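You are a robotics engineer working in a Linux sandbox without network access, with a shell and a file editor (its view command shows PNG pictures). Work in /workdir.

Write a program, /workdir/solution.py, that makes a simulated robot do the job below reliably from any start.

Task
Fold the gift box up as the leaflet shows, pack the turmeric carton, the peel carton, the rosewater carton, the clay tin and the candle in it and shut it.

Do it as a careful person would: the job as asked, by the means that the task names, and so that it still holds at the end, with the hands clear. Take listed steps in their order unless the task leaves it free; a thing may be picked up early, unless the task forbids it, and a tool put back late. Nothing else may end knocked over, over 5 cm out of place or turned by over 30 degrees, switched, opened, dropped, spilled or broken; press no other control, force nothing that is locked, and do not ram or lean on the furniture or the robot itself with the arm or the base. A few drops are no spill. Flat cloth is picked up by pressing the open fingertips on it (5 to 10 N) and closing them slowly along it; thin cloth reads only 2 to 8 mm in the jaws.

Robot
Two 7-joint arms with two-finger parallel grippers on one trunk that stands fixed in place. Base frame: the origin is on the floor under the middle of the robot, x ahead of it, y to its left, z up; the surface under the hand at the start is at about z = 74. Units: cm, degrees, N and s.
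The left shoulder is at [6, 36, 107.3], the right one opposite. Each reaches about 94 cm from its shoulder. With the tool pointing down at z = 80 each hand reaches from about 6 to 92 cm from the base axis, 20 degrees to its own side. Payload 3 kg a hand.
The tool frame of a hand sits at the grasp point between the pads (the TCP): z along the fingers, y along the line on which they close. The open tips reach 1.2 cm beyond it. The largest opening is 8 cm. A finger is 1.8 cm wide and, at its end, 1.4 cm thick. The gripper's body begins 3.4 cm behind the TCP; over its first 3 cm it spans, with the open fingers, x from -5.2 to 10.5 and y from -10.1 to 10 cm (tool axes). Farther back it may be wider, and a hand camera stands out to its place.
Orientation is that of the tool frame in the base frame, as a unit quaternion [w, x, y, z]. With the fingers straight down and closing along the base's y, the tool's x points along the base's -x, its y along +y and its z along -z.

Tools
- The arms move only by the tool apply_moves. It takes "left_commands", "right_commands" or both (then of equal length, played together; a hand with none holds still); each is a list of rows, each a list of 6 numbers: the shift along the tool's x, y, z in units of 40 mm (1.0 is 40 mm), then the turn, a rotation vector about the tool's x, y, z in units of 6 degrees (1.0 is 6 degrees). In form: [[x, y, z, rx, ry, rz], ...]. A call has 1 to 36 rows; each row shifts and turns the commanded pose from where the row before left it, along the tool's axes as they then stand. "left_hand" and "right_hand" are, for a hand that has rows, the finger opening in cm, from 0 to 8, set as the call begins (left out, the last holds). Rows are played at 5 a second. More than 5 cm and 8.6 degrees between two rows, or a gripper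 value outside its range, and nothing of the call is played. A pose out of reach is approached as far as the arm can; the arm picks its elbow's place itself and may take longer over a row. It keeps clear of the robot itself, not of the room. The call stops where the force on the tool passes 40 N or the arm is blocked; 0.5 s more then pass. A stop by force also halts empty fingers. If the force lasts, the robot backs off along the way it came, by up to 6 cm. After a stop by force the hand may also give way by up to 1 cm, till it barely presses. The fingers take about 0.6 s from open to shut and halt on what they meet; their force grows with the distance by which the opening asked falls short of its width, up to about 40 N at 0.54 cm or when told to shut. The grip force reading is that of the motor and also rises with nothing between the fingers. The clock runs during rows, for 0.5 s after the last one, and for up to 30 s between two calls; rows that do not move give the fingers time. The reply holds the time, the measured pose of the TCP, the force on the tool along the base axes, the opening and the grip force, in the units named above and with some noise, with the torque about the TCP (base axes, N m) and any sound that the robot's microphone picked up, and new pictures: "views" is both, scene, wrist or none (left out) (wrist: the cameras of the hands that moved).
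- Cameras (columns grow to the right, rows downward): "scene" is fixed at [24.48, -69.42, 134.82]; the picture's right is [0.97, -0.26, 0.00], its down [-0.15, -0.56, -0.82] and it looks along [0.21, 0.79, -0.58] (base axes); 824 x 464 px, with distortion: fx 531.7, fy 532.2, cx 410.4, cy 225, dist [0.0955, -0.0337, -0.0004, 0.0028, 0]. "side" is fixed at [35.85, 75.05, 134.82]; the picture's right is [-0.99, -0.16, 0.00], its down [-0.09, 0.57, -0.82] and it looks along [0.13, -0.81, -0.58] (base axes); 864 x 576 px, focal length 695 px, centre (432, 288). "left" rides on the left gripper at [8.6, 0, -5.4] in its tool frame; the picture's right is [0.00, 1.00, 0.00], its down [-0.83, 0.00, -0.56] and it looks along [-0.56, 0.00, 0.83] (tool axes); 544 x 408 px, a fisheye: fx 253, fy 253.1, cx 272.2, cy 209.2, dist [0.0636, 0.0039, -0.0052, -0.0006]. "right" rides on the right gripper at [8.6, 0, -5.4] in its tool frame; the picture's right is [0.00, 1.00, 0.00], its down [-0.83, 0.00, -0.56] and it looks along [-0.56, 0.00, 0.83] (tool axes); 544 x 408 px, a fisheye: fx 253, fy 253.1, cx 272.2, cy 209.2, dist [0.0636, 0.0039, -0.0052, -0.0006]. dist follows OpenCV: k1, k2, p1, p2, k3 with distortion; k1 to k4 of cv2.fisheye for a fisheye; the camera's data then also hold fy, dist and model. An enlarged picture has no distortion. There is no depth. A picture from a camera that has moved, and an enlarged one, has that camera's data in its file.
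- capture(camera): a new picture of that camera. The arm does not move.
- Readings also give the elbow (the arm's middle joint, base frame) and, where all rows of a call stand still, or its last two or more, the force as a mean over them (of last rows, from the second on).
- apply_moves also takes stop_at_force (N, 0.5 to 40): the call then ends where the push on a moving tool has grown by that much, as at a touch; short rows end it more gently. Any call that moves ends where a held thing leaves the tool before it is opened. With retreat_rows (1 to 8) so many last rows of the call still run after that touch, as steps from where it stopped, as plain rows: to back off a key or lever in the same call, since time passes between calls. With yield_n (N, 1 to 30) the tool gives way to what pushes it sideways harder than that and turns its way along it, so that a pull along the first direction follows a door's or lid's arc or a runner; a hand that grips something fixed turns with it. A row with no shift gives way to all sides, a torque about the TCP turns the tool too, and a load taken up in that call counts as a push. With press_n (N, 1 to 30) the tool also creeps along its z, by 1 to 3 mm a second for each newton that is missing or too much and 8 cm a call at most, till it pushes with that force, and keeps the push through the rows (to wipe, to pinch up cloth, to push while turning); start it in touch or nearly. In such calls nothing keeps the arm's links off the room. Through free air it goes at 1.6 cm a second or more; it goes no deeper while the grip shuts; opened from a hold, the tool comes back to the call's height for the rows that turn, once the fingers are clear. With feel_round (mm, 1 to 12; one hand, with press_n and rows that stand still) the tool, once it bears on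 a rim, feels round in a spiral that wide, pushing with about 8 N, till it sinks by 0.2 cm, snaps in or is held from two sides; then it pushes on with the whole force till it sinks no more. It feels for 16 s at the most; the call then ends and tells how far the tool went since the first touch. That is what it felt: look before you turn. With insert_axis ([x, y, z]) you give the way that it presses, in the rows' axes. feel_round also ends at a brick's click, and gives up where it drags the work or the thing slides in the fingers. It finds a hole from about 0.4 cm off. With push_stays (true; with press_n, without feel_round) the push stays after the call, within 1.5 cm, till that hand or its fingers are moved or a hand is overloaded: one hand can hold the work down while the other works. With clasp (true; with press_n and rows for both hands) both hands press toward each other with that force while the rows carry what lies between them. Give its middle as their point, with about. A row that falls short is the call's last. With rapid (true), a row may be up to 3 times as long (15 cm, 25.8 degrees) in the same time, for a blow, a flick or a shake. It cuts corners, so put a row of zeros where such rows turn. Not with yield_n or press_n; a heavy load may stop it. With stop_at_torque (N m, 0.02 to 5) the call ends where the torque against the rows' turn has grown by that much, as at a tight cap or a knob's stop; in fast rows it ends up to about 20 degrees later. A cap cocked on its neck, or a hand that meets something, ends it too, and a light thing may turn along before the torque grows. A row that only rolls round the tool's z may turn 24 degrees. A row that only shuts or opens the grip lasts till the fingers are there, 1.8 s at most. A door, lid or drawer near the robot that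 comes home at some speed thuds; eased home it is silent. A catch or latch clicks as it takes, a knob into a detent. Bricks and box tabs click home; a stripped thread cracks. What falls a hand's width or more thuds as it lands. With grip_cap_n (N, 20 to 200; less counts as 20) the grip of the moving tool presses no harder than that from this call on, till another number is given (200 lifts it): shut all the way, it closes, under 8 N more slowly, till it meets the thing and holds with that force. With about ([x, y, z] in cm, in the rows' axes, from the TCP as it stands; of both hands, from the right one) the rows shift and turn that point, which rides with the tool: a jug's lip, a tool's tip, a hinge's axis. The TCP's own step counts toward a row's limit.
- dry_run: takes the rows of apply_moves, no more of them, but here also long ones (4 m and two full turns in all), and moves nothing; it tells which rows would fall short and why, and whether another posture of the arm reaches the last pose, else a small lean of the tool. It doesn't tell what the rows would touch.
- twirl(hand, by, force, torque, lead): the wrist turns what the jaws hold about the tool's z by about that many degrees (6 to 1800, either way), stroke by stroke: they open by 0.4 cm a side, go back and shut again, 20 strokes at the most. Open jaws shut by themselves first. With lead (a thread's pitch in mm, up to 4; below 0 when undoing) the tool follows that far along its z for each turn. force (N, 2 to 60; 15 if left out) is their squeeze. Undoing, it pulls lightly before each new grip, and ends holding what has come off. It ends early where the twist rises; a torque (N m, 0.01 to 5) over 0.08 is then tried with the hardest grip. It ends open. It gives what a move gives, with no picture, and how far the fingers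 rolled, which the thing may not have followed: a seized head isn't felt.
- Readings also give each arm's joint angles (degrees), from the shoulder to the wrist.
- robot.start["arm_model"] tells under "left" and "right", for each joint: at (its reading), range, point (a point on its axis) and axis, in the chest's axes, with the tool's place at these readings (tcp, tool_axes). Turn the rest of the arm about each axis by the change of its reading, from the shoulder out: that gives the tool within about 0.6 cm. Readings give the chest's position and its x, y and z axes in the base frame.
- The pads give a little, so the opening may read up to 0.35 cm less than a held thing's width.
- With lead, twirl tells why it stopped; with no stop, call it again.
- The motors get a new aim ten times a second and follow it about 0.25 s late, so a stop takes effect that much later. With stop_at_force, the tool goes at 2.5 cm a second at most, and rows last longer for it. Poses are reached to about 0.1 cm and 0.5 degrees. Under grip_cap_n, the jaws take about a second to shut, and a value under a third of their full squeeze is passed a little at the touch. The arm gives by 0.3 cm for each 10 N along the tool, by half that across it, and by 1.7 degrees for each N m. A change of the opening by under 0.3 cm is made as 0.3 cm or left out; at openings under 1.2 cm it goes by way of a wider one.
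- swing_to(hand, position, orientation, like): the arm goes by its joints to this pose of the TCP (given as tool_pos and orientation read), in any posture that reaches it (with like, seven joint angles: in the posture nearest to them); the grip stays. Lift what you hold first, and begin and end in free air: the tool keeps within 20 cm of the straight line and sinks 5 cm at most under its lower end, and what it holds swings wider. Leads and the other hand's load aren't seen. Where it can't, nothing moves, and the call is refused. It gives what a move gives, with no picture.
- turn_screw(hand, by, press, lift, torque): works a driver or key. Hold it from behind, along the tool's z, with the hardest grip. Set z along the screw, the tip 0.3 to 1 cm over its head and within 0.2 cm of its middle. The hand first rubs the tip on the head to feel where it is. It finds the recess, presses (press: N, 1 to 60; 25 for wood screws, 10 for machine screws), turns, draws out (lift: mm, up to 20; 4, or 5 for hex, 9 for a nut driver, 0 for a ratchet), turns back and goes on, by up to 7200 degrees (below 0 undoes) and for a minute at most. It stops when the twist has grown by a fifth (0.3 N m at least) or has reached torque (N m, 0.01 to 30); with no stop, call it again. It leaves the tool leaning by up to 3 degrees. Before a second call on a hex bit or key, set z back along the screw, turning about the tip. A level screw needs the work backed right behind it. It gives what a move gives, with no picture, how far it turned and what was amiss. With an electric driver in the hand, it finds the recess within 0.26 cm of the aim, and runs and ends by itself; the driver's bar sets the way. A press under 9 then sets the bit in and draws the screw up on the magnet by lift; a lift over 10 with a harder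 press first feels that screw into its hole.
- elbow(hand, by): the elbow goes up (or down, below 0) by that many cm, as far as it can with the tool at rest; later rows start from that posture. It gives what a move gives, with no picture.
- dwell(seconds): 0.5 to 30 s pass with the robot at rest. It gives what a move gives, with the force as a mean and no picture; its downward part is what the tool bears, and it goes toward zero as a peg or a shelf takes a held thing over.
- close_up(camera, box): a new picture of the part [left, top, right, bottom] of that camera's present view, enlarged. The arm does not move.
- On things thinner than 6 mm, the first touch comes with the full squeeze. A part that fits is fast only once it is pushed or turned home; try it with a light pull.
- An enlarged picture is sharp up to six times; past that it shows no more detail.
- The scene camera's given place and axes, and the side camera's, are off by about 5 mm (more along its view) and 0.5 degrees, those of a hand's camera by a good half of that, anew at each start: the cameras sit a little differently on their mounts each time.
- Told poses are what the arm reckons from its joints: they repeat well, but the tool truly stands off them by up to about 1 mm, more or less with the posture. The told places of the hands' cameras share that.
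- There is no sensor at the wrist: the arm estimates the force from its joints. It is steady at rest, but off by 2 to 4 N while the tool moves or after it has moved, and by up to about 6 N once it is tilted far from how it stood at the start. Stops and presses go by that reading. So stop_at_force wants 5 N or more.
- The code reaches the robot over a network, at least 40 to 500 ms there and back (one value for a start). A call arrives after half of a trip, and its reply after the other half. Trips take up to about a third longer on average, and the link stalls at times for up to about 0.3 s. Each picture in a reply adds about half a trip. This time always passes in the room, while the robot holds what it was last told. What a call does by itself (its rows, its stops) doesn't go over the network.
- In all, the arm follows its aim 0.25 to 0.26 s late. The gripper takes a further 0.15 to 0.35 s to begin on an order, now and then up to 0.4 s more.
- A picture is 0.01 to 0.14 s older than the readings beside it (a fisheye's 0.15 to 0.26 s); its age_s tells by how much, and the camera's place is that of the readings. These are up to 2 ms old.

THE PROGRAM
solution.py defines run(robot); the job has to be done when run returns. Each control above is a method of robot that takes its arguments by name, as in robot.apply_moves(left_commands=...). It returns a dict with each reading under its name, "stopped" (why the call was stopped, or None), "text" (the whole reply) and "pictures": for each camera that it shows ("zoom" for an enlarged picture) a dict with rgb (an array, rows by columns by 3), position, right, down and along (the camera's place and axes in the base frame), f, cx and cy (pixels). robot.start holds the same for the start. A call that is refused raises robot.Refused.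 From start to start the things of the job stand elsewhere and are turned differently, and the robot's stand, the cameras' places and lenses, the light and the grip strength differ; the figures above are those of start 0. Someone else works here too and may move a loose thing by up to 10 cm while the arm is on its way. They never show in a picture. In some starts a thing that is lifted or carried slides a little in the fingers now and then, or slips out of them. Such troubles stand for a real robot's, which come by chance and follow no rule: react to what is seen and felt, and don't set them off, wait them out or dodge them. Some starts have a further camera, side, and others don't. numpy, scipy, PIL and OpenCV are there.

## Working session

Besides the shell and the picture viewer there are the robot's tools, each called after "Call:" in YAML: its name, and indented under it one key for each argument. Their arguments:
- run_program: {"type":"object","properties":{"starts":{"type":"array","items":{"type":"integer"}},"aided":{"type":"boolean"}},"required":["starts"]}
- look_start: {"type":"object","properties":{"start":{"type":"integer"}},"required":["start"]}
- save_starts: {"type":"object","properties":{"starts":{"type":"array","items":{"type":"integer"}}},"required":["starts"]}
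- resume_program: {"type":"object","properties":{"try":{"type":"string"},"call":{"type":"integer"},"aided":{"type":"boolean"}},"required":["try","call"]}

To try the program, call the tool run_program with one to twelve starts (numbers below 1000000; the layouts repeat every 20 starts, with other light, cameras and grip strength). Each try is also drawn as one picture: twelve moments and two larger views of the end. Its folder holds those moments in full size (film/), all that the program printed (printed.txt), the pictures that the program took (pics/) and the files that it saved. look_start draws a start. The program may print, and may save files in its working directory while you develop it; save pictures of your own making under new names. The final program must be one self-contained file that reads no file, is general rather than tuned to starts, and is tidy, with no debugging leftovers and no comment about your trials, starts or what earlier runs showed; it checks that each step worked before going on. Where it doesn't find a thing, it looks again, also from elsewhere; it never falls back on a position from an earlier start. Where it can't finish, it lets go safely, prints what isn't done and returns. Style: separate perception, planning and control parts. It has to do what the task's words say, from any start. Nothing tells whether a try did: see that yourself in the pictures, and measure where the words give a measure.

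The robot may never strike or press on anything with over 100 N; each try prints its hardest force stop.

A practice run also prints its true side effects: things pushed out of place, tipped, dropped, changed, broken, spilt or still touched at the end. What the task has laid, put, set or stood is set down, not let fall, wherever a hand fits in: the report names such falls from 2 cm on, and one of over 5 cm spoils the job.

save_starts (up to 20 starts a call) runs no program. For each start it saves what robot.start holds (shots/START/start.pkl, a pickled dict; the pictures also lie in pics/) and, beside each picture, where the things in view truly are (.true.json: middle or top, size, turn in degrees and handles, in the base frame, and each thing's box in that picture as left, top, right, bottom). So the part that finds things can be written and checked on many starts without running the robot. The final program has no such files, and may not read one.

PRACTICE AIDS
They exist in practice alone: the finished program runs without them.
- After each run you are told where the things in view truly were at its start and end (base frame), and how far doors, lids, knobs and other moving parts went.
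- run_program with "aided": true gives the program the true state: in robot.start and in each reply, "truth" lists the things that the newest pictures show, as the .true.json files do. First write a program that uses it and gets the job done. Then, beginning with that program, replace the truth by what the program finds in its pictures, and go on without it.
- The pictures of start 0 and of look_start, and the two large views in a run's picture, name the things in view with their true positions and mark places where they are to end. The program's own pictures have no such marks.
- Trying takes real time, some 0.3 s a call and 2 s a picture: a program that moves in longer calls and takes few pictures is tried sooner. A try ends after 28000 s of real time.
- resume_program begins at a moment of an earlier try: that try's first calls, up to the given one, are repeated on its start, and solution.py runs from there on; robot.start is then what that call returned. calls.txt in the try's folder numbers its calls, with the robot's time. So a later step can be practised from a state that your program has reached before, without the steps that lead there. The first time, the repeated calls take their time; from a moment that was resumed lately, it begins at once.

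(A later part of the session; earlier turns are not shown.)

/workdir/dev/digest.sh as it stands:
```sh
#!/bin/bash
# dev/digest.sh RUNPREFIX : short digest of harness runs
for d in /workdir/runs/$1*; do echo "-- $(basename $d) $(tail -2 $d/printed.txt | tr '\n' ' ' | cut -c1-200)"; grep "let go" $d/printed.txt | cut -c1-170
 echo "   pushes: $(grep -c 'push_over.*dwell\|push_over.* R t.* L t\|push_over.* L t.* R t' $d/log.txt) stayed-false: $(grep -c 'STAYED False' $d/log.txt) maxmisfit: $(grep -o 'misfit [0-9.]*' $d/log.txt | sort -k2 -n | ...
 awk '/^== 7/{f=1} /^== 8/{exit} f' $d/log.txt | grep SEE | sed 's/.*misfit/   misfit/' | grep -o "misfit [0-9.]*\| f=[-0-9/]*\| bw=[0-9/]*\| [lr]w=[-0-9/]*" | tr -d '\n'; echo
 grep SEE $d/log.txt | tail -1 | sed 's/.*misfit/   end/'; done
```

Call:
run_program:
  starts: [66,21,24,25,28,30]
  aided: true

```text
start 66: the program ran to its end; ended at 1014 s after 403 calls; force stops 2, the hardest at 40 N; side effects: none; picture: runs/079_start66/film.png
truly, at the start (base frame, cm): gift box middle [43.6, -4.9, 74.1], turned -110.0 degrees; turmeric carton middle [28.7, 16.6, 74.9], turned -65.0 degrees; gift box inside top [43.7, -5.0, 74.3], turned -110.0 degrees; peel carton middle [63.9, 6.2, 74.9], turned 140.0 degrees; rosewater carton middle [41.1, 25.8, 74.9], turned -5.0 degrees; clay tin middle [50.6, -28.1, 74.8], turned -95.0 degrees; candle middle [51.9, -37.3, 74.8], turned 170.0 degrees; gift box right back ear middle [49.1, -18.2, 74.1], turned to 0.0 degrees (shut 90.0, open 0.0); gift box right lid wing middle [58.5, -20.5, 74.1], turned to 0.0 degrees (shut 90.0, open 0.0); gift box right side middle [39.9, -14.8, 74.1], turned to -0.0 degrees (shut 90.0, open 0.0); gift box back wall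 middle [52.8, -8.3, 74.1], turned to -0.0 degrees (shut 90.0, open 0.0); gift box lid middle [61.5, -11.5, 74.1], turned to 0.0 degrees (shut 90.0, open 0.0); gift box lid flap middle [69.8, -14.6, 74.1], turned to 0.0 degrees (shut 90.0, open 0.0); gift box right front ear middle [30.5, -11.4, 74.1], turned to -0.0 degrees (shut 90.0, open 0.0); gift box left back ear middle [56.4, 1.6, 74.1], turned to 0.0 degrees (shut 90.0, open 0.0); gift box left lid wing middle [65.1, -2.7, 74.1], turned to 0.0 degrees (shut 90.0, open 0.0)
truly, at the end (base frame, cm): gift box middle [45.0, 1.9, 74.1], turned -108.0 degrees; turmeric carton middle [43.6, 5.6, 75.2], turned -18.0 degrees; gift box inside top [45.2, 1.9, 74.3], turned -108.0 degrees; peel carton middle [49.3, 3.8, 75.2], turned 162.0 degrees; rosewater carton middle [44.5, -1.1, 75.2], turned -108.0 degrees; clay tin middle [41.0, 0.3, 75.1], turned -161.0 degrees; gift box left lid wing middle [47.8, 9.1, 77.4], turned to 91.5 degrees (shut 90.0, open 0.0); gift box left side middle [47.6, 9.7, 76.6], turned to 90.0 degrees (shut 90.0, open 0.0); gift box left front ear middle [39.9, 9.1, 76.6], turned to 89.6 degrees (shut 90.0, open 0.0); gift box right lid wing middle [43.0, -5.4, 77.4], turned to 94.0 degrees (shut 90.0, open 0.0); gift box right back ear middle [50.1, -5.5, 76.6], turned to 89.4 degrees (shut 90.0, open 0.0); gift box right side middle [42.5, -5.8, 76.6], turned to 89.6 degrees (shut 90.0, open 0.0); gift box wall top middle [38.3, 4.1, 79.0], turned to 84.4 degrees (shut 90.0, open 0.0); gift box lid middle [45.7, 1.7, 79.2], turned to 90.6 degrees (shut 90.0, open 0.0); gift box left back ear middle [53.5, 4.9, 76.5], turned to 89.4 degrees (shut 90.0, open 0.0); loofah pad middle [42.5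, 45.5, 74.5], turned -90.0 degrees
truly, parts that move: gift box right back ear turns from 90 (shut) to 0 (open) degrees: 0 at the start, -46.2 to 147.8 on the way, 89.4 at the end; gift box right lid wing turns from 90 (shut) to 0 (open) degrees: 0 at the start, 0 to 160.9 on the way, 94 at the end; gift box right side turns from 90 (shut) to 0 (open) degrees: -0 at the start, -0 to 151.1 on the way, 89.6 at the end; gift box back wall turns from 90 (shut) to 0 (open) degrees: -0 at the start, -0.4 to 38.6 on the way, 33.4 at the end; gift box lid turns from 90 (shut) to 0 (open) degrees: 0 at the start, -0.7 to 90.6 on the way, 90.6 at the end; gift box lid flap turns from 90 (shut) to 0 (open) degrees: 0 at the start, 0 to 104 on the way, 88.6 at the end; gift box right front ear turns from 90 (shut) to 0 (open) degrees: -0 at the start, -46.2 to 149.4 on the way, 89.6 at the end; gift box left back ear turns from 90 (shut) to 0 (open) degrees: 0 at the start, -29.7 to 147.7 on the way, 89.4 at the end
  [81] let go: a move was cut short (stopped in row 17 (right hand): the force on the tool passed its limit at 40 N (the readings are from after the stop); the commanded pose is now the measured one)
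  [269] let go: a move was cut short (stopped in row 3 (left hand): the force on the tool passed its limit at 40 N (the readings are from after the stop); the commanded pose is now the measured one)
The box is folded, packed and shut.
calls 403 time 1014.0

start 21: the program ran to its end; ended at 885 s after 364 calls; force stops 0; side effects: none; picture: runs/079_start21/film.png
truly, at the start (base frame, cm): gift box middle [37.3, 1.0, 74.1], turned -106.0 degrees; turmeric carton middle [46.4, 21.2, 74.9], turned 1.0 degrees; gift box inside top [37.4, 0.9, 74.3], turned -106.0 degrees; peel carton middle [33.0, 26.4, 74.9], turned 62.0 degrees; rosewater carton middle [49.2, 30.7, 74.9], turned 16.0 degrees; clay tin middle [38.4, -21.9, 74.8], turned -73.0 degrees; candle middle [55.4, -25.6, 74.8], turned -81.0 degrees; gift box right lid wing middle [53.3, -13.6, 74.1], turned to 0.0 degrees (shut 90.0, open 0.0); gift box lid flap middle [64.1, -6.8, 74.1], turned to 0.0 degrees (shut 90.0, open 0.0); gift box lid middle [55.6, -4.3, 74.1], turned to 0.0 degrees (shut 90.0, open 0.0); gift box right back ear middle [43.7, -11.9, 74.1], turned to 0.0 degrees (shut 90.0, open 0.0); gift box back wall middle [46.7, -1.7, 74.1], turned to -0.0 degrees (shut 90.0, open 0.0); gift box left lid wing middle [58.6, 4.7, 74.1], turned to 0.0 degrees (shut 90.0, open 0.0); dish lid middle [52.5, 58.5, 75.4], turned -90.0 degrees; gift box right side middle [34.3, -9.2, 74.1], turned to 0.0 degrees (shut 90.0, open 0.0); loofah pad middle [42.5, 55.5, 74.5], turned -90.0 degrees
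truly, at the end (base frame, cm): gift box middle [45.0, 2.1, 74.1], turned -108.0 degrees; turmeric carton middle [43.3, 5.7, 75.2], turned -18.0 degrees; gift box inside top [45.2, 2.0, 74.3], turned -108.0 degrees; peel carton middle [49.2, 3.9, 75.2], turned 162.0 degrees; rosewater carton middle [44.6, -1.1, 75.2], turned -108.0 degrees; clay tin middle [41.0, 0.3, 75.1], turned -141.0 degrees; candle middle [48.3, -2.1, 75.1], turned -144.0 degrees; gift box left lid wing middle [47.7, 9.2, 77.4], turned to 93.3 degrees (shut 90.0, open 0.0); gift box left side middle [47.6, 9.8, 76.6], turned to 89.5 degrees (shut 90.0, open 0.0); gift box left front ear middle [39.9, 9.2, 76.6], turned to 89.6 degrees (shut 90.0, open 0.0); gift box right lid wing middle [43.0, -5.2, 77.4], turned to 94.2 degrees (shut 90.0, open 0.0); gift box right back ear middle [50.1, -5.3, 76.6], turned to 89.4 degrees (shut 90.0, open 0.0); gift box right side middle [42.5, -5.7, 76.6], turned to 89.6 degrees (shut 90.0, open 0.0); gift box wall top middle [38.3, 4.3, 79.0], turned to 83.9 degrees (shut 90.0, open 0.0); gift box lid middle [45.7, 1.8, 79.2], turned to 90.6 degrees (shut 90.0, open 0.0); gift box left back ear middle [53.5, 5.1, 76.6], turned to 89.4 degrees (shut 90.0, open 0.0)
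truly, parts that move: gift box right lid wing turns from 90 (shut) to 0 (open) degrees: 0 at the start, 0 to 161.3 on the way, 94.2 at the end; gift box lid flap turns from 90 (shut) to 0 (open) degrees: 0 at the start, 0 to 104.4 on the way, 88.6 at the end; gift box lid turns from 90 (shut) to 0 (open) degrees: 0 at the start, -0.6 to 90.6 on the way, 90.6 at the end; gift box right back ear turns from 90 (shut) to 0 (open) degrees: 0 at the start, -46.4 to 148.1 on the way, 89.4 at the end; gift box back wall turns from 90 (shut) to 0 (open) degrees: -0 at the start, -0.3 to 38.6 on the way, 33.6 at the end; gift box left lid wing turns from 90 (shut) to 0 (open) degrees: 0 at the start, 0 to 159.8 on the way, 93.3 at the end; gift box right side turns from 90 (shut) to 0 (open) degrees: 0 at the start, 0 to 151.2 on the way, 89.6 at the end; gift box left side turns from 90 (shut) to 0 (open) degrees: -0 at the start, -0 to 148.9 on the way, 89.5 at the end
The box is folded, packed and shut.
calls 364 time 885.0

start 24: the program ran to its end; ended at 1261 s after 461 calls; force stops 0; side effects: none; picture: runs/079_start24/film.png
truly, at the start (base frame, cm): gift box middle [41.0, -0.3, 74.1], turned -103.0 degrees; turmeric carton middle [55.4, 15.5, 74.9], turned -69.0 degrees; gift box inside top [41.1, -0.3, 74.3], turned -103.0 degrees; peel carton middle [49.4, 26.0, 74.9], turned 19.0 degrees; rosewater carton middle [41.0, 19.1, 74.9], turned 56.0 degrees; clay tin middle [56.6, -21.1, 74.8], turned -142.0 degrees; candle middle [32.1, -18.3, 74.8], turned 134.0 degrees; gift box right lid wing middle [57.8, -13.8, 74.1], turned to 0.0 degrees (shut 90.0, open 0.0); gift box lid flap middle [68.3, -6.3, 74.1], turned to 0.0 degrees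 (shut 90.0, open 0.0); gift box lid middle [59.6, -4.4, 74.1], turned to 0.0 degrees (shut 90.0, open 0.0); gift box right back ear middle [48.2, -12.7, 74.1], turned to 0.0 degrees (shut 90.0, open 0.0); gift box back wall middle [50.5, -2.4, 74.1], turned to -0.0 degrees (shut 90.0, open 0.0); gift box left lid wing middle [62.0, 4.8, 74.1], turned to 0.0 degrees (shut 90.0, open 0.0); box leaflet middle [86.9, 0.0, 87.3], turned -90.0 degrees; dish lid middle [52.5, 53.5, 75.4], turned -90.0 degrees; loofah pad middle [42.5, 50.5, 74.5], turned -90.0 degrees
truly, at the end (base frame, cm): gift box middle [45.3, 2.3, 74.1], turned -108.0 degrees; turmeric carton middle [43.6, 5.9, 75.2], turned -17.0 degrees; gift box inside top [45.5, 2.2, 74.3], turned -108.0 degrees; peel carton middle [49.3, 4.1, 75.2], turned -17.0 degrees; rosewater carton middle [44.9, -0.9, 75.2], turned 72.0 degrees; clay tin middle [41.3, 0.4, 75.1], turned 155.0 degrees; gift box left lid wing middle [48.0, 9.4, 77.5], turned to 93.1 degrees (shut 90.0, open 0.0); gift box left side middle [47.8, 10.0, 76.6], turned to 90.3 degrees (shut 90.0, open 0.0); gift box left front ear middle [40.2, 9.4, 76.5], turned to 89.6 degrees (shut 90.0, open 0.0); gift box right lid wing middle [43.3, -5.1, 77.5], turned to 90.8 degrees (shut 90.0, open 0.0); gift box wall top middle [38.6, 4.4, 79.0], turned to 87.2 degrees (shut 90.0, open 0.0); gift box right back ear middle [50.4, -5.1, 76.6], turned to 89.4 degrees (shut 90.0, open 0.0); gift box lid middle [46.0, 2.1, 79.3], turned to 90.0 degrees (shut 90.0, open 0.0); gift box right side middle [42.8, -5.5, 76.6], turned to 89.5 degrees (shut 90.0, open 0.0); gift box left back ear middle [53.7, 5.3, 76.5], turned to 89.4 degrees (shut 90.0, open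 0.0); gift box lid flap middle [39.4, 4.2, 77.7], turned to 89.1 degrees (shut 90.0, open 0.0)
truly, parts that move: gift box right lid wing turns from 90 (shut) to 0 (open) degrees: 0 at the start, 0 to 155.6 on the way, 90.8 at the end; gift box lid flap turns from 90 (shut) to 0 (open) degrees: 0 at the start, -0.6 to 105.2 on the way, 89.1 at the end; gift box lid turns from 90 (shut) to 0 (open) degrees: 0 at the start, -0.9 to 90 on the way, 90 at the end; gift box right back ear turns from 90 (shut) to 0 (open) degrees: 0 at the start, -45 to 147.1 on the way, 89.4 at the end; gift box back wall turns from 90 (shut) to 0 (open) degrees: -0 at the start, -0.4 to 38.4 on the way, 33.4 at the end; gift box left lid wing turns from 90 (shut) to 0 (open) degrees: 0 at the start, 0 to 160.2 on the way, 93.1 at the end; gift box left side turns from 90 (shut) to 0 (open) degrees: -0 at the start, -0 to 151 on the way, 90.3 at the end; gift box right side turns from 90 (shut) to 0 (open) degrees: -0 at the start, -0 to 150.8 on the way, 89.5 at the end
  [148] let go: the box has been moved
  [199] let go: the box has been moved
The box is folded, packed and shut.
calls 461 time 1260.4

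start 25: the program ran to its end; ended at 1012 s after 416 calls; force stops 0; side effects: none; picture: runs/079_start25/film.png
truly, at the start (base frame, cm): gift box middle [45.4, -1.7, 74.1], turned -82.0 degrees; turmeric carton middle [50.8, 23.8, 74.9], turned 115.0 degrees; gift box inside top [45.5, -1.7, 74.3], turned -82.0 degrees; peel carton middle [34.7, 24.2, 74.9], turned 78.0 degrees; rosewater carton middle [29.8, 16.3, 74.9], turned 2.0 degrees; clay tin middle [49.5, -20.5, 74.8], turned 38.0 degrees; candle middle [61.8, -22.3, 74.8], turned -109.0 degrees; gift box left lid wing middle [63.4, 10.3, 74.1], turned to 0.0 degrees (shut 90.0, open 0.0); gift box left back ear middle [53.6, 10.0, 74.1], turned to 0.0 degrees (shut 90.0, open 0.0); gift box right back ear middle [56.4, -10.9, 74.1], turned to 0.0 degrees (shut 90.0, open 0.0); dish lid middle [52.5, 48.5, 75.4], turned -90.0 degrees; gift box right lid wing middle [65.9, -8.6, 74.1], turned to 0.0 degrees (shut 90.0, open 0.0); gift box left side middle [44.0, 8.8, 74.1], turned to -0.0 degrees (shut 90.0, open 0.0); loofah pad middle [42.5, 45.5, 74.5], turned -90.0 degrees; gift box right side middle [46.8, -12.2, 74.1], turned to -0.0 degrees (shut 90.0, open 0.0); gift box lid middle [64.3, 0.8, 74.1], turned to 0.0 degrees (shut 90.0, open 0.0)
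truly, at the end (base frame, cm): gift box middle [45.1, 1.9, 74.1], turned -108.0 degrees; turmeric carton middle [43.6, 5.6, 75.2], turned 162.0 degrees; gift box inside top [45.2, 1.8, 74.3], turned -108.0 degrees; peel carton middle [49.3, 3.7, 75.2], turned 162.0 degrees; rosewater carton middle [44.7, -1.2, 75.2], turned -108.0 degrees; clay tin middle [41.1, 0.2, 75.1], turned -26.0 degrees; candle middle [48.2, -2.2, 75.1], turned -173.0 degrees; gift box left lid wing middle [47.8, 9.0, 77.4], turned to 93.6 degrees (shut 90.0, open 0.0); gift box left side middle [47.6, 9.6, 76.6], turned to 90.1 degrees (shut 90.0, open 0.0); gift box left front ear middle [40.0, 9.1, 76.5], turned to 89.6 degrees (shut 90.0, open 0.0); gift box right lid wing middle [43.1, -5.4, 77.4], turned to 93.9 degrees (shut 90.0, open 0.0); gift box right back ear middle [50.1, -5.5, 76.5], turned to 89.4 degrees (shut 90.0, open 0.0); gift box right side middle [42.5, -5.9, 76.6], turned to 90.0 degrees (shut 90.0, open 0.0); gift box wall top middle [38.3, 4.1, 79.0], turned to 84.4 degrees (shut 90.0, open 0.0); gift box lid middle [45.8, 1.7, 79.2], turned to 91.0 degrees (shut 90.0, open 0.0); gift box left back ear middle [53.5, 4.8, 76.5], turned to 89.4 degrees (shut 90.0, open 0.0)
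truly, parts that move: gift box left lid wing turns from 90 (shut) to 0 (open) degrees: 0 at the start, 0 to 160.9 on the way, 93.6 at the end; gift box left back ear turns from 90 (shut) to 0 (open) degrees: 0 at the start, -44.7 to 148.3 on the way, 89.4 at the end; gift box right back ear turns from 90 (shut) to 0 (open) degrees: 0 at the start, -45.5 to 148 on the way, 89.4 at the end; gift box right lid wing turns from 90 (shut) to 0 (open) degrees: 0 at the start, 0 to 160.7 on the way, 93.9 at the end; gift box left side turns from 90 (shut) to 0 (open) degrees: -0 at the start, -0 to 150.7 on the way, 90.1 at the end; gift box right side turns from 90 (shut) to 0 (open) degrees: -0 at the start, -0 to 150.9 on the way, 90 at the end; gift box lid turns from 90 (shut) to 0 (open) degrees: 0 at the start, -0.8 to 91 on the way, 91 at the end; gift box right front ear turns from 90 (shut) to 0 (open) degrees: -0 at the start, -45.6 to 147.2 on the way, 89.6 at the end
  [21] let go: a move was cut short (stopped in row 8 (left hand): the held thing left the tool; the commanded pose is now the measured one)
The box is folded, packed and shut.
calls 416 time 1011.8

start 28: the program ran to its end; ended at 1292 s after 459 calls; force stops 0; side effects: none; picture: runs/079_start28/film.png
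truly, at the start (base frame, cm): gift box middle [55.3, -5.8, 74.1], turned 78.0 degrees; turmeric carton middle [29.4, 23.0, 74.9], turned -116.0 degrees; gift box inside top [55.1, -5.7, 74.3], turned 78.0 degrees; peel carton middle [43.1, 24.5, 74.9], turned -35.0 degrees; rosewater carton middle [51.8, 15.8, 74.9], turned -41.0 degrees; clay tin middle [48.2, -28.9, 74.8], turned -133.0 degrees; candle middle [38.8, -20.8, 74.8], turned -159.0 degrees; gift box left side middle [53.1, -16.1, 74.1], turned to -0.0 degrees (shut 90.0, open 0.0); gift box left back ear middle [43.5, -14.1, 74.1], turned to 0.0 degrees (shut 90.0, open 0.0); gift box left front ear middle [62.9, -18.1, 74.1], turned to -0.0 degrees (shut 90.0, open 0.0); gift box right back ear middle [47.9, 6.6, 74.1], turned to 0.0 degrees (shut 90.0, open 0.0); gift box left lid wing middle [34.3, -11.1, 74.1], turned to 0.0 degrees (shut 90.0, open 0.0); gift box back wall middle [45.6, -3.7, 74.1], turned to -0.0 degrees (shut 90.0, open 0.0); gift box right lid wing middle [38.2, 7.5, 74.1], turned to 0.0 degrees (shut 90.0, open 0.0); gift box right side middle [57.4, 4.6, 74.1], turned to -0.0 degrees (shut 90.0, open 0.0); gift box front wall middle [64.9, -7.8, 74.1], turned to -0.0 degrees (shut 90.0, open 0.0)
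truly, at the end (base frame, cm): gift box middle [45.1, 2.0, 74.1], turned -108.0 degrees; turmeric carton middle [43.6, 5.8, 75.2], turned -18.0 degrees; gift box inside top [45.2, 2.0, 74.3], turned -108.0 degrees; peel carton middle [49.4, 4.0, 75.2], turned -18.0 degrees; rosewater carton middle [44.7, -0.9, 75.2], turned -108.0 degrees; clay tin middle [41.1, 0.4, 75.1], turned 150.0 degrees; candle middle [48.3, -2.0, 75.1], turned 135.0 degrees; gift box left lid wing middle [47.8, 9.1, 77.4], turned to 94.3 degrees (shut 90.0, open 0.0); gift box left side middle [47.6, 9.8, 76.6], turned to 90.7 degrees (shut 90.0, open 0.0); gift box left front ear middle [39.9, 9.2, 76.5], turned to 89.6 degrees (shut 90.0, open 0.0); gift box right lid wing middle [43.1, -5.3, 77.4], turned to 94.5 degrees (shut 90.0, open 0.0); gift box right back ear middle [50.1, -5.4, 76.6], turned to 89.4 degrees (shut 90.0, open 0.0); gift box right side middle [42.5, -5.7, 76.6], turned to 89.9 degrees (shut 90.0, open 0.0); gift box wall top middle [38.3, 4.2, 79.0], turned to 86.7 degrees (shut 90.0, open 0.0); gift box lid middle [45.8, 1.8, 79.2], turned to 90.5 degrees (shut 90.0, open 0.0); gift box left back ear middle [53.5, 5.0, 76.5], turned to 89.4 degrees (shut 90.0, open 0.0)
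truly, parts that move: gift box left side turns from 90 (shut) to 0 (open) degrees: -0 at the start, -0 to 151.7 on the way, 90.7 at the end; gift box left back ear turns from 90 (shut) to 0 (open) degrees: 0 at the start, -48.4 to 147.6 on the way, 89.4 at the end; gift box left front ear turns from 90 (shut) to 0 (open) degrees: -0 at the start, -48.5 to 147.6 on the way, 89.6 at the end; gift box right back ear turns from 90 (shut) to 0 (open) degrees: 0 at the start, -47.3 to 146.9 on the way, 89.4 at the end; gift box left lid wing turns from 90 (shut) to 0 (open) degrees: 0 at the start, 0 to 160.5 on the way, 94.3 at the end; gift box back wall turns from 90 (shut) to 0 (open) degrees: -0 at the start, -0.7 to 38 on the way, 33.1 at the end; gift box right lid wing turns from 90 (shut) to 0 (open) degrees: 0 at the start, 0 to 161.3 on the way, 94.5 at the end; gift box right side turns from 90 (shut) to 0 (open) degrees: -0 at the start, -0 to 151.4 on the way, 89.9 at the end
The box is folded, packed and shut.
calls 459 time 1291.4

start 30: the program ran to its end; ended at 1001 s after 380 calls; force stops 0; side effects: none; picture: runs/079_start30/film.png
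truly, at the start (base frame, cm): gift box middle [44.2, -1.8, 74.1], turned -106.0 degrees; turmeric carton middle [41.7, 31.3, 74.9], turned 96.0 degrees; gift box inside top [44.3, -1.9, 74.3], turned -106.0 degrees; peel carton middle [45.2, 21.4, 74.9], turned 70.0 degrees; rosewater carton middle [32.2, 23.8, 74.9], turned -128.0 degrees; clay tin middle [30.3, -17.3, 74.8], turned -6.0 degrees; candle middle [42.2, -20.9, 74.8], turned -163.0 degrees; gift box right lid wing middle [60.3, -16.2, 74.1], turned to 0.0 degrees (shut 90.0, open 0.0); gift box right back ear middle [50.7, -14.6, 74.1], turned to 0.0 degrees (shut 90.0, open 0.0); gift box lid middle [62.6, -7.0, 74.1], turned to 0.0 degrees (shut 90.0, open 0.0); gift box lid flap middle [71.1, -9.4, 74.1], turned to 0.0 degrees (shut 90.0, open 0.0); dish lid middle [52.5, 53.5, 75.4], turned -90.0 degrees; gift box back wall middle [53.6, -4.5, 74.1], turned to -0.0 degrees (shut 90.0, open 0.0); loofah pad middle [42.5, 50.5, 74.5], turned -90.0 degrees; gift box right side middle [41.3, -12.0, 74.1], turned to -0.0 degrees (shut 90.0, open 0.0); gift box left lid wing middle [65.5, 2.1, 74.1], turned to 0.0 degrees (shut 90.0, open 0.0)
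truly, at the end (base frame, cm): gift box middle [45.2, 2.0, 74.1], turned -108.0 degrees; turmeric carton middle [43.5, 5.7, 75.2], turned 162.0 degrees; gift box inside top [45.3, 2.0, 74.3], turned -108.0 degrees; peel carton middle [49.4, 3.9, 75.2], turned 161.0 degrees; rosewater carton middle [44.8, -1.1, 75.2], turned -108.0 degrees; clay tin middle [41.2, 0.2, 75.1], turned -71.0 degrees; candle middle [48.3, -2.1, 75.1], turned 125.0 degrees; gift box left lid wing middle [47.9, 9.1, 77.4], turned to 93.1 degrees (shut 90.0, open 0.0); gift box left side middle [47.7, 9.8, 76.6], turned to 89.8 degrees (shut 90.0, open 0.0); gift box left front ear middle [40.1, 9.2, 76.6], turned to 89.6 degrees (shut 90.0, open 0.0); gift box right lid wing middle [43.1, -5.3, 77.4], turned to 92.7 degrees (shut 90.0, open 0.0); gift box right back ear middle [50.2, -5.4, 76.6], turned to 89.4 degrees (shut 90.0, open 0.0); gift box right side middle [42.6, -5.7, 76.6], turned to 89.0 degrees (shut 90.0, open 0.0); gift box wall top middle [38.4, 4.3, 79.0], turned to 84.6 degrees (shut 90.0, open 0.0); gift box lid middle [45.8, 1.8, 79.2], turned to 90.9 degrees (shut 90.0, open 0.0); gift box left back ear middle [53.6, 5.0, 76.6], turned to 89.4 degrees (shut 90.0, open 0.0)
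truly, parts that move: gift box right lid wing turns from 90 (shut) to 0 (open) degrees: 0 at the start, 0 to 158.8 on the way, 92.7 at the end; gift box right back ear turns from 90 (shut) to 0 (open) degrees: 0 at the start, -39.8 to 147.6 on the way, 89.4 at the end; gift box lid turns from 90 (shut) to 0 (open) degrees: 0 at the start, -0.1 to 90.9 on the way, 90.9 at the end; gift box lid flap turns from 90 (shut) to 0 (open) degrees: 0 at the start, -0.1 to 103.9 on the way, 88.4 at the end; gift box back wall turns from 90 (shut) to 0 (open) degrees: -0 at the start, -0.1 to 36.6 on the way, 31.4 at the end; gift box right side turns from 90 (shut) to 0 (open) degrees: -0 at the start, -0 to 149.5 on the way, 89 at the end; gift box left lid wing turns from 90 (shut) to 0 (open) degrees: 0 at the start, 0 to 159.1 on the way, 93.1 at the end; gift box left front ear turns from 90 (shut) to 0 (open) degrees: -0 at the start, -43.4 to 149.9 on the way, 89.6 at the end
The box is folded, packed and shut.
calls 380 time 1001.2
```

```bash
cd /workdir && dev/digest.sh 079
```

```text
-- 079_start21 The box is folded, packed and shut. calls 364 time 885.0 
   pushes: 4 stayed-false: 0 maxmisfit: misfit 0.0191
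misfit 0.0003 f=33/56 bw=32/33 f=59/56 lw=98/94misfit 0.0009 f=33/56 bw=32/33 f=58/56 lw=99/94 rw=99/95
   end 0.0000 f=0/89 fw=91/89 wt=73/84 iw=98/95 bw=88/34 lid=91/91 f=88/89 ls=93/90 lfe=86/90 lbe=86/89 lw=99/93 rs=93/90 rfe=83/90 rbe=88/89 rw=99/94
-- 079_start24 The box is folded, packed and shut. calls 461 time 1260.4 
  [148] let go: the box has been moved
  [199] let go: the box has been moved
   pushes: 5 stayed-false: 2 maxmisfit: misfit 0.0376
misfit 0.0009 f=33/57 bw=31/33 f=60/57 lw=103/94misfit 0.0008 f=33/57 bw=31/33 f=57/57 lw=105/94 rw=3/5misfit 0.0007 f=33/57 bw=31/33 f=56/57 lw=103/94 rw=97/92
   end 0.0000 f=0/89 fw=94/89 wt=61/87 iw=98/92 bw=85/33 lid=94/90 f=88/89 ls=97/90 lfe=86/90 lbe=82/89 lw=100/93 rs=92/90 rfe=87/90 rbe=86/89 rw=95/91
-- 079_start25 The box is folded, packed and shut. calls 416 time 1011.8 
  [21] let go: a move was cut short (stopped in row 8 (left hand): the held thing left the tool; the commanded pose is now the measured one)
   pushes: 4 stayed-false: 0 maxmisfit: misfit 0.0254
misfit 0.0009 f=33/57 bw=32/33 f=60/57 lw=99/95misfit 0.0029 f=33/57 bw=32/33 f=61/57 lw=100/95 rw=100/95
   end 0.0000 f=0/88 fw=91/89 wt=63/84 iw=98/95 bw=87/34 lid=92/91 f=88/88 ls=93/90 lfe=88/90 lbe=87/89 lw=100/94 rs=93/90 rfe=86/90 rbe=86/89 rw=99/94
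-- 079_start28 The box is folded, packed and shut. calls 459 time 1291.4 
   pushes: 4 stayed-false: 0 maxmisfit: misfit 0.0149
misfit 0.0003 f=33/57 bw=32/33 f=60/57 lw=100/95misfit 0.0001 f=33/57 bw=32/33 f=61/57 lw=100/95 rw=100/96
   end 0.0000 f=0/89 fw=92/89 wt=71/87 iw=98/92 bw=86/33 lid=93/90 f=88/89 ls=94/91 lfe=86/90 lbe=88/89 lw=99/94 rs=93/90 rfe=88/90 rbe=86/89 rw=99/94
-- 079_start30 The box is folded, packed and shut. calls 380 time 1001.2 
   pushes: 4 stayed-false: 0 maxmisfit: misfit 0.0131
misfit 0.0007 f=31/56 bw=28/31 f=58/56 lw=98/94misfit 0.0009 f=31/56 bw=28/31 f=58/56 lw=99/94 rw=97/94
   end 0.0000 f=0/88 fw=91/89 wt=71/85 iw=98/94 bw=88/31 lid=91/91 f=88/88 ls=95/90 lfe=89/90 lbe=86/89 lw=100/93 rs=92/89 rfe=87/90 rbe=88/89 rw=97/93
-- 079_start66 The box is folded, packed and shut. calls 403 time 1014.0 
  [81] let go: a move was cut short (stopped in row 17 (right hand): the force on the tool passed its limit at 40 N (the readings are from after the stop); the commanded 
  [269] let go: a move was cut short (stopped in row 3 (left hand): the force on the tool passed its limit at 40 N (the readings are from after the stop); the commanded p
   pushes: 4 stayed-false: 0 maxmisfit: misfit 0.0428
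misfit 0.0032 f=33/56 bw=32/33 f=59/56 lw=96/92misfit 0.0031 f=32/56 bw=31/33 f=58/56 lw=96/92misfit 0.0020 f=33/56 bw=31/32 f=57/56 lw=97/92 rw=101/95
   end 0.0000 f=0/89 fw=91/89 wt=63/84 iw=98/95 bw=88/33 lid=90/91 f=88/89 ls=94/90 lfe=86/90 lbe=86/89 lw=97/92 rs=94/90 rfe=87/90 rbe=86/89 rw=100/94
```

```bash
cd /workdir && cat build.sh && ./build.sh && wc solution.py && awk 'length>120' solution.py | head && diff -rq src src_078; ls
```

```text
#!/bin/bash
# ./build.sh [extra files...]  -> solution.py
cd /workdir; cat src/a_head.py src/b_see.py src/c_plan.py src/d_arms.py src/e_job.py "$@" > solution.py; python3 -m py_compile solution.py
 1939 11527 93924 solution.py
__pycache__
build.sh
dev
dv.sh
lg
log.sh
mk.sh
mont.py
pics
rect0.py
runs
shots
solution.py
src
src_056
src_058
src_061
src_068
src_073
src_076
src_077
src_078
start0
v
```

```bash
cd /workdir && ls runs | tail -12; cat runs/079_start24/printed.txt | cut -c1-220 | head -120
```

```text
076_start42
076_start51
076_start66
076_start89
077_start37
078_start37
079_start21
079_start24
079_start25
079_start28
079_start30
079_start66
  [148] let go: the box has been moved
  [199] let go: the box has been moved
The box is folded, packed and shut.
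calls 461 time 1260.4
```

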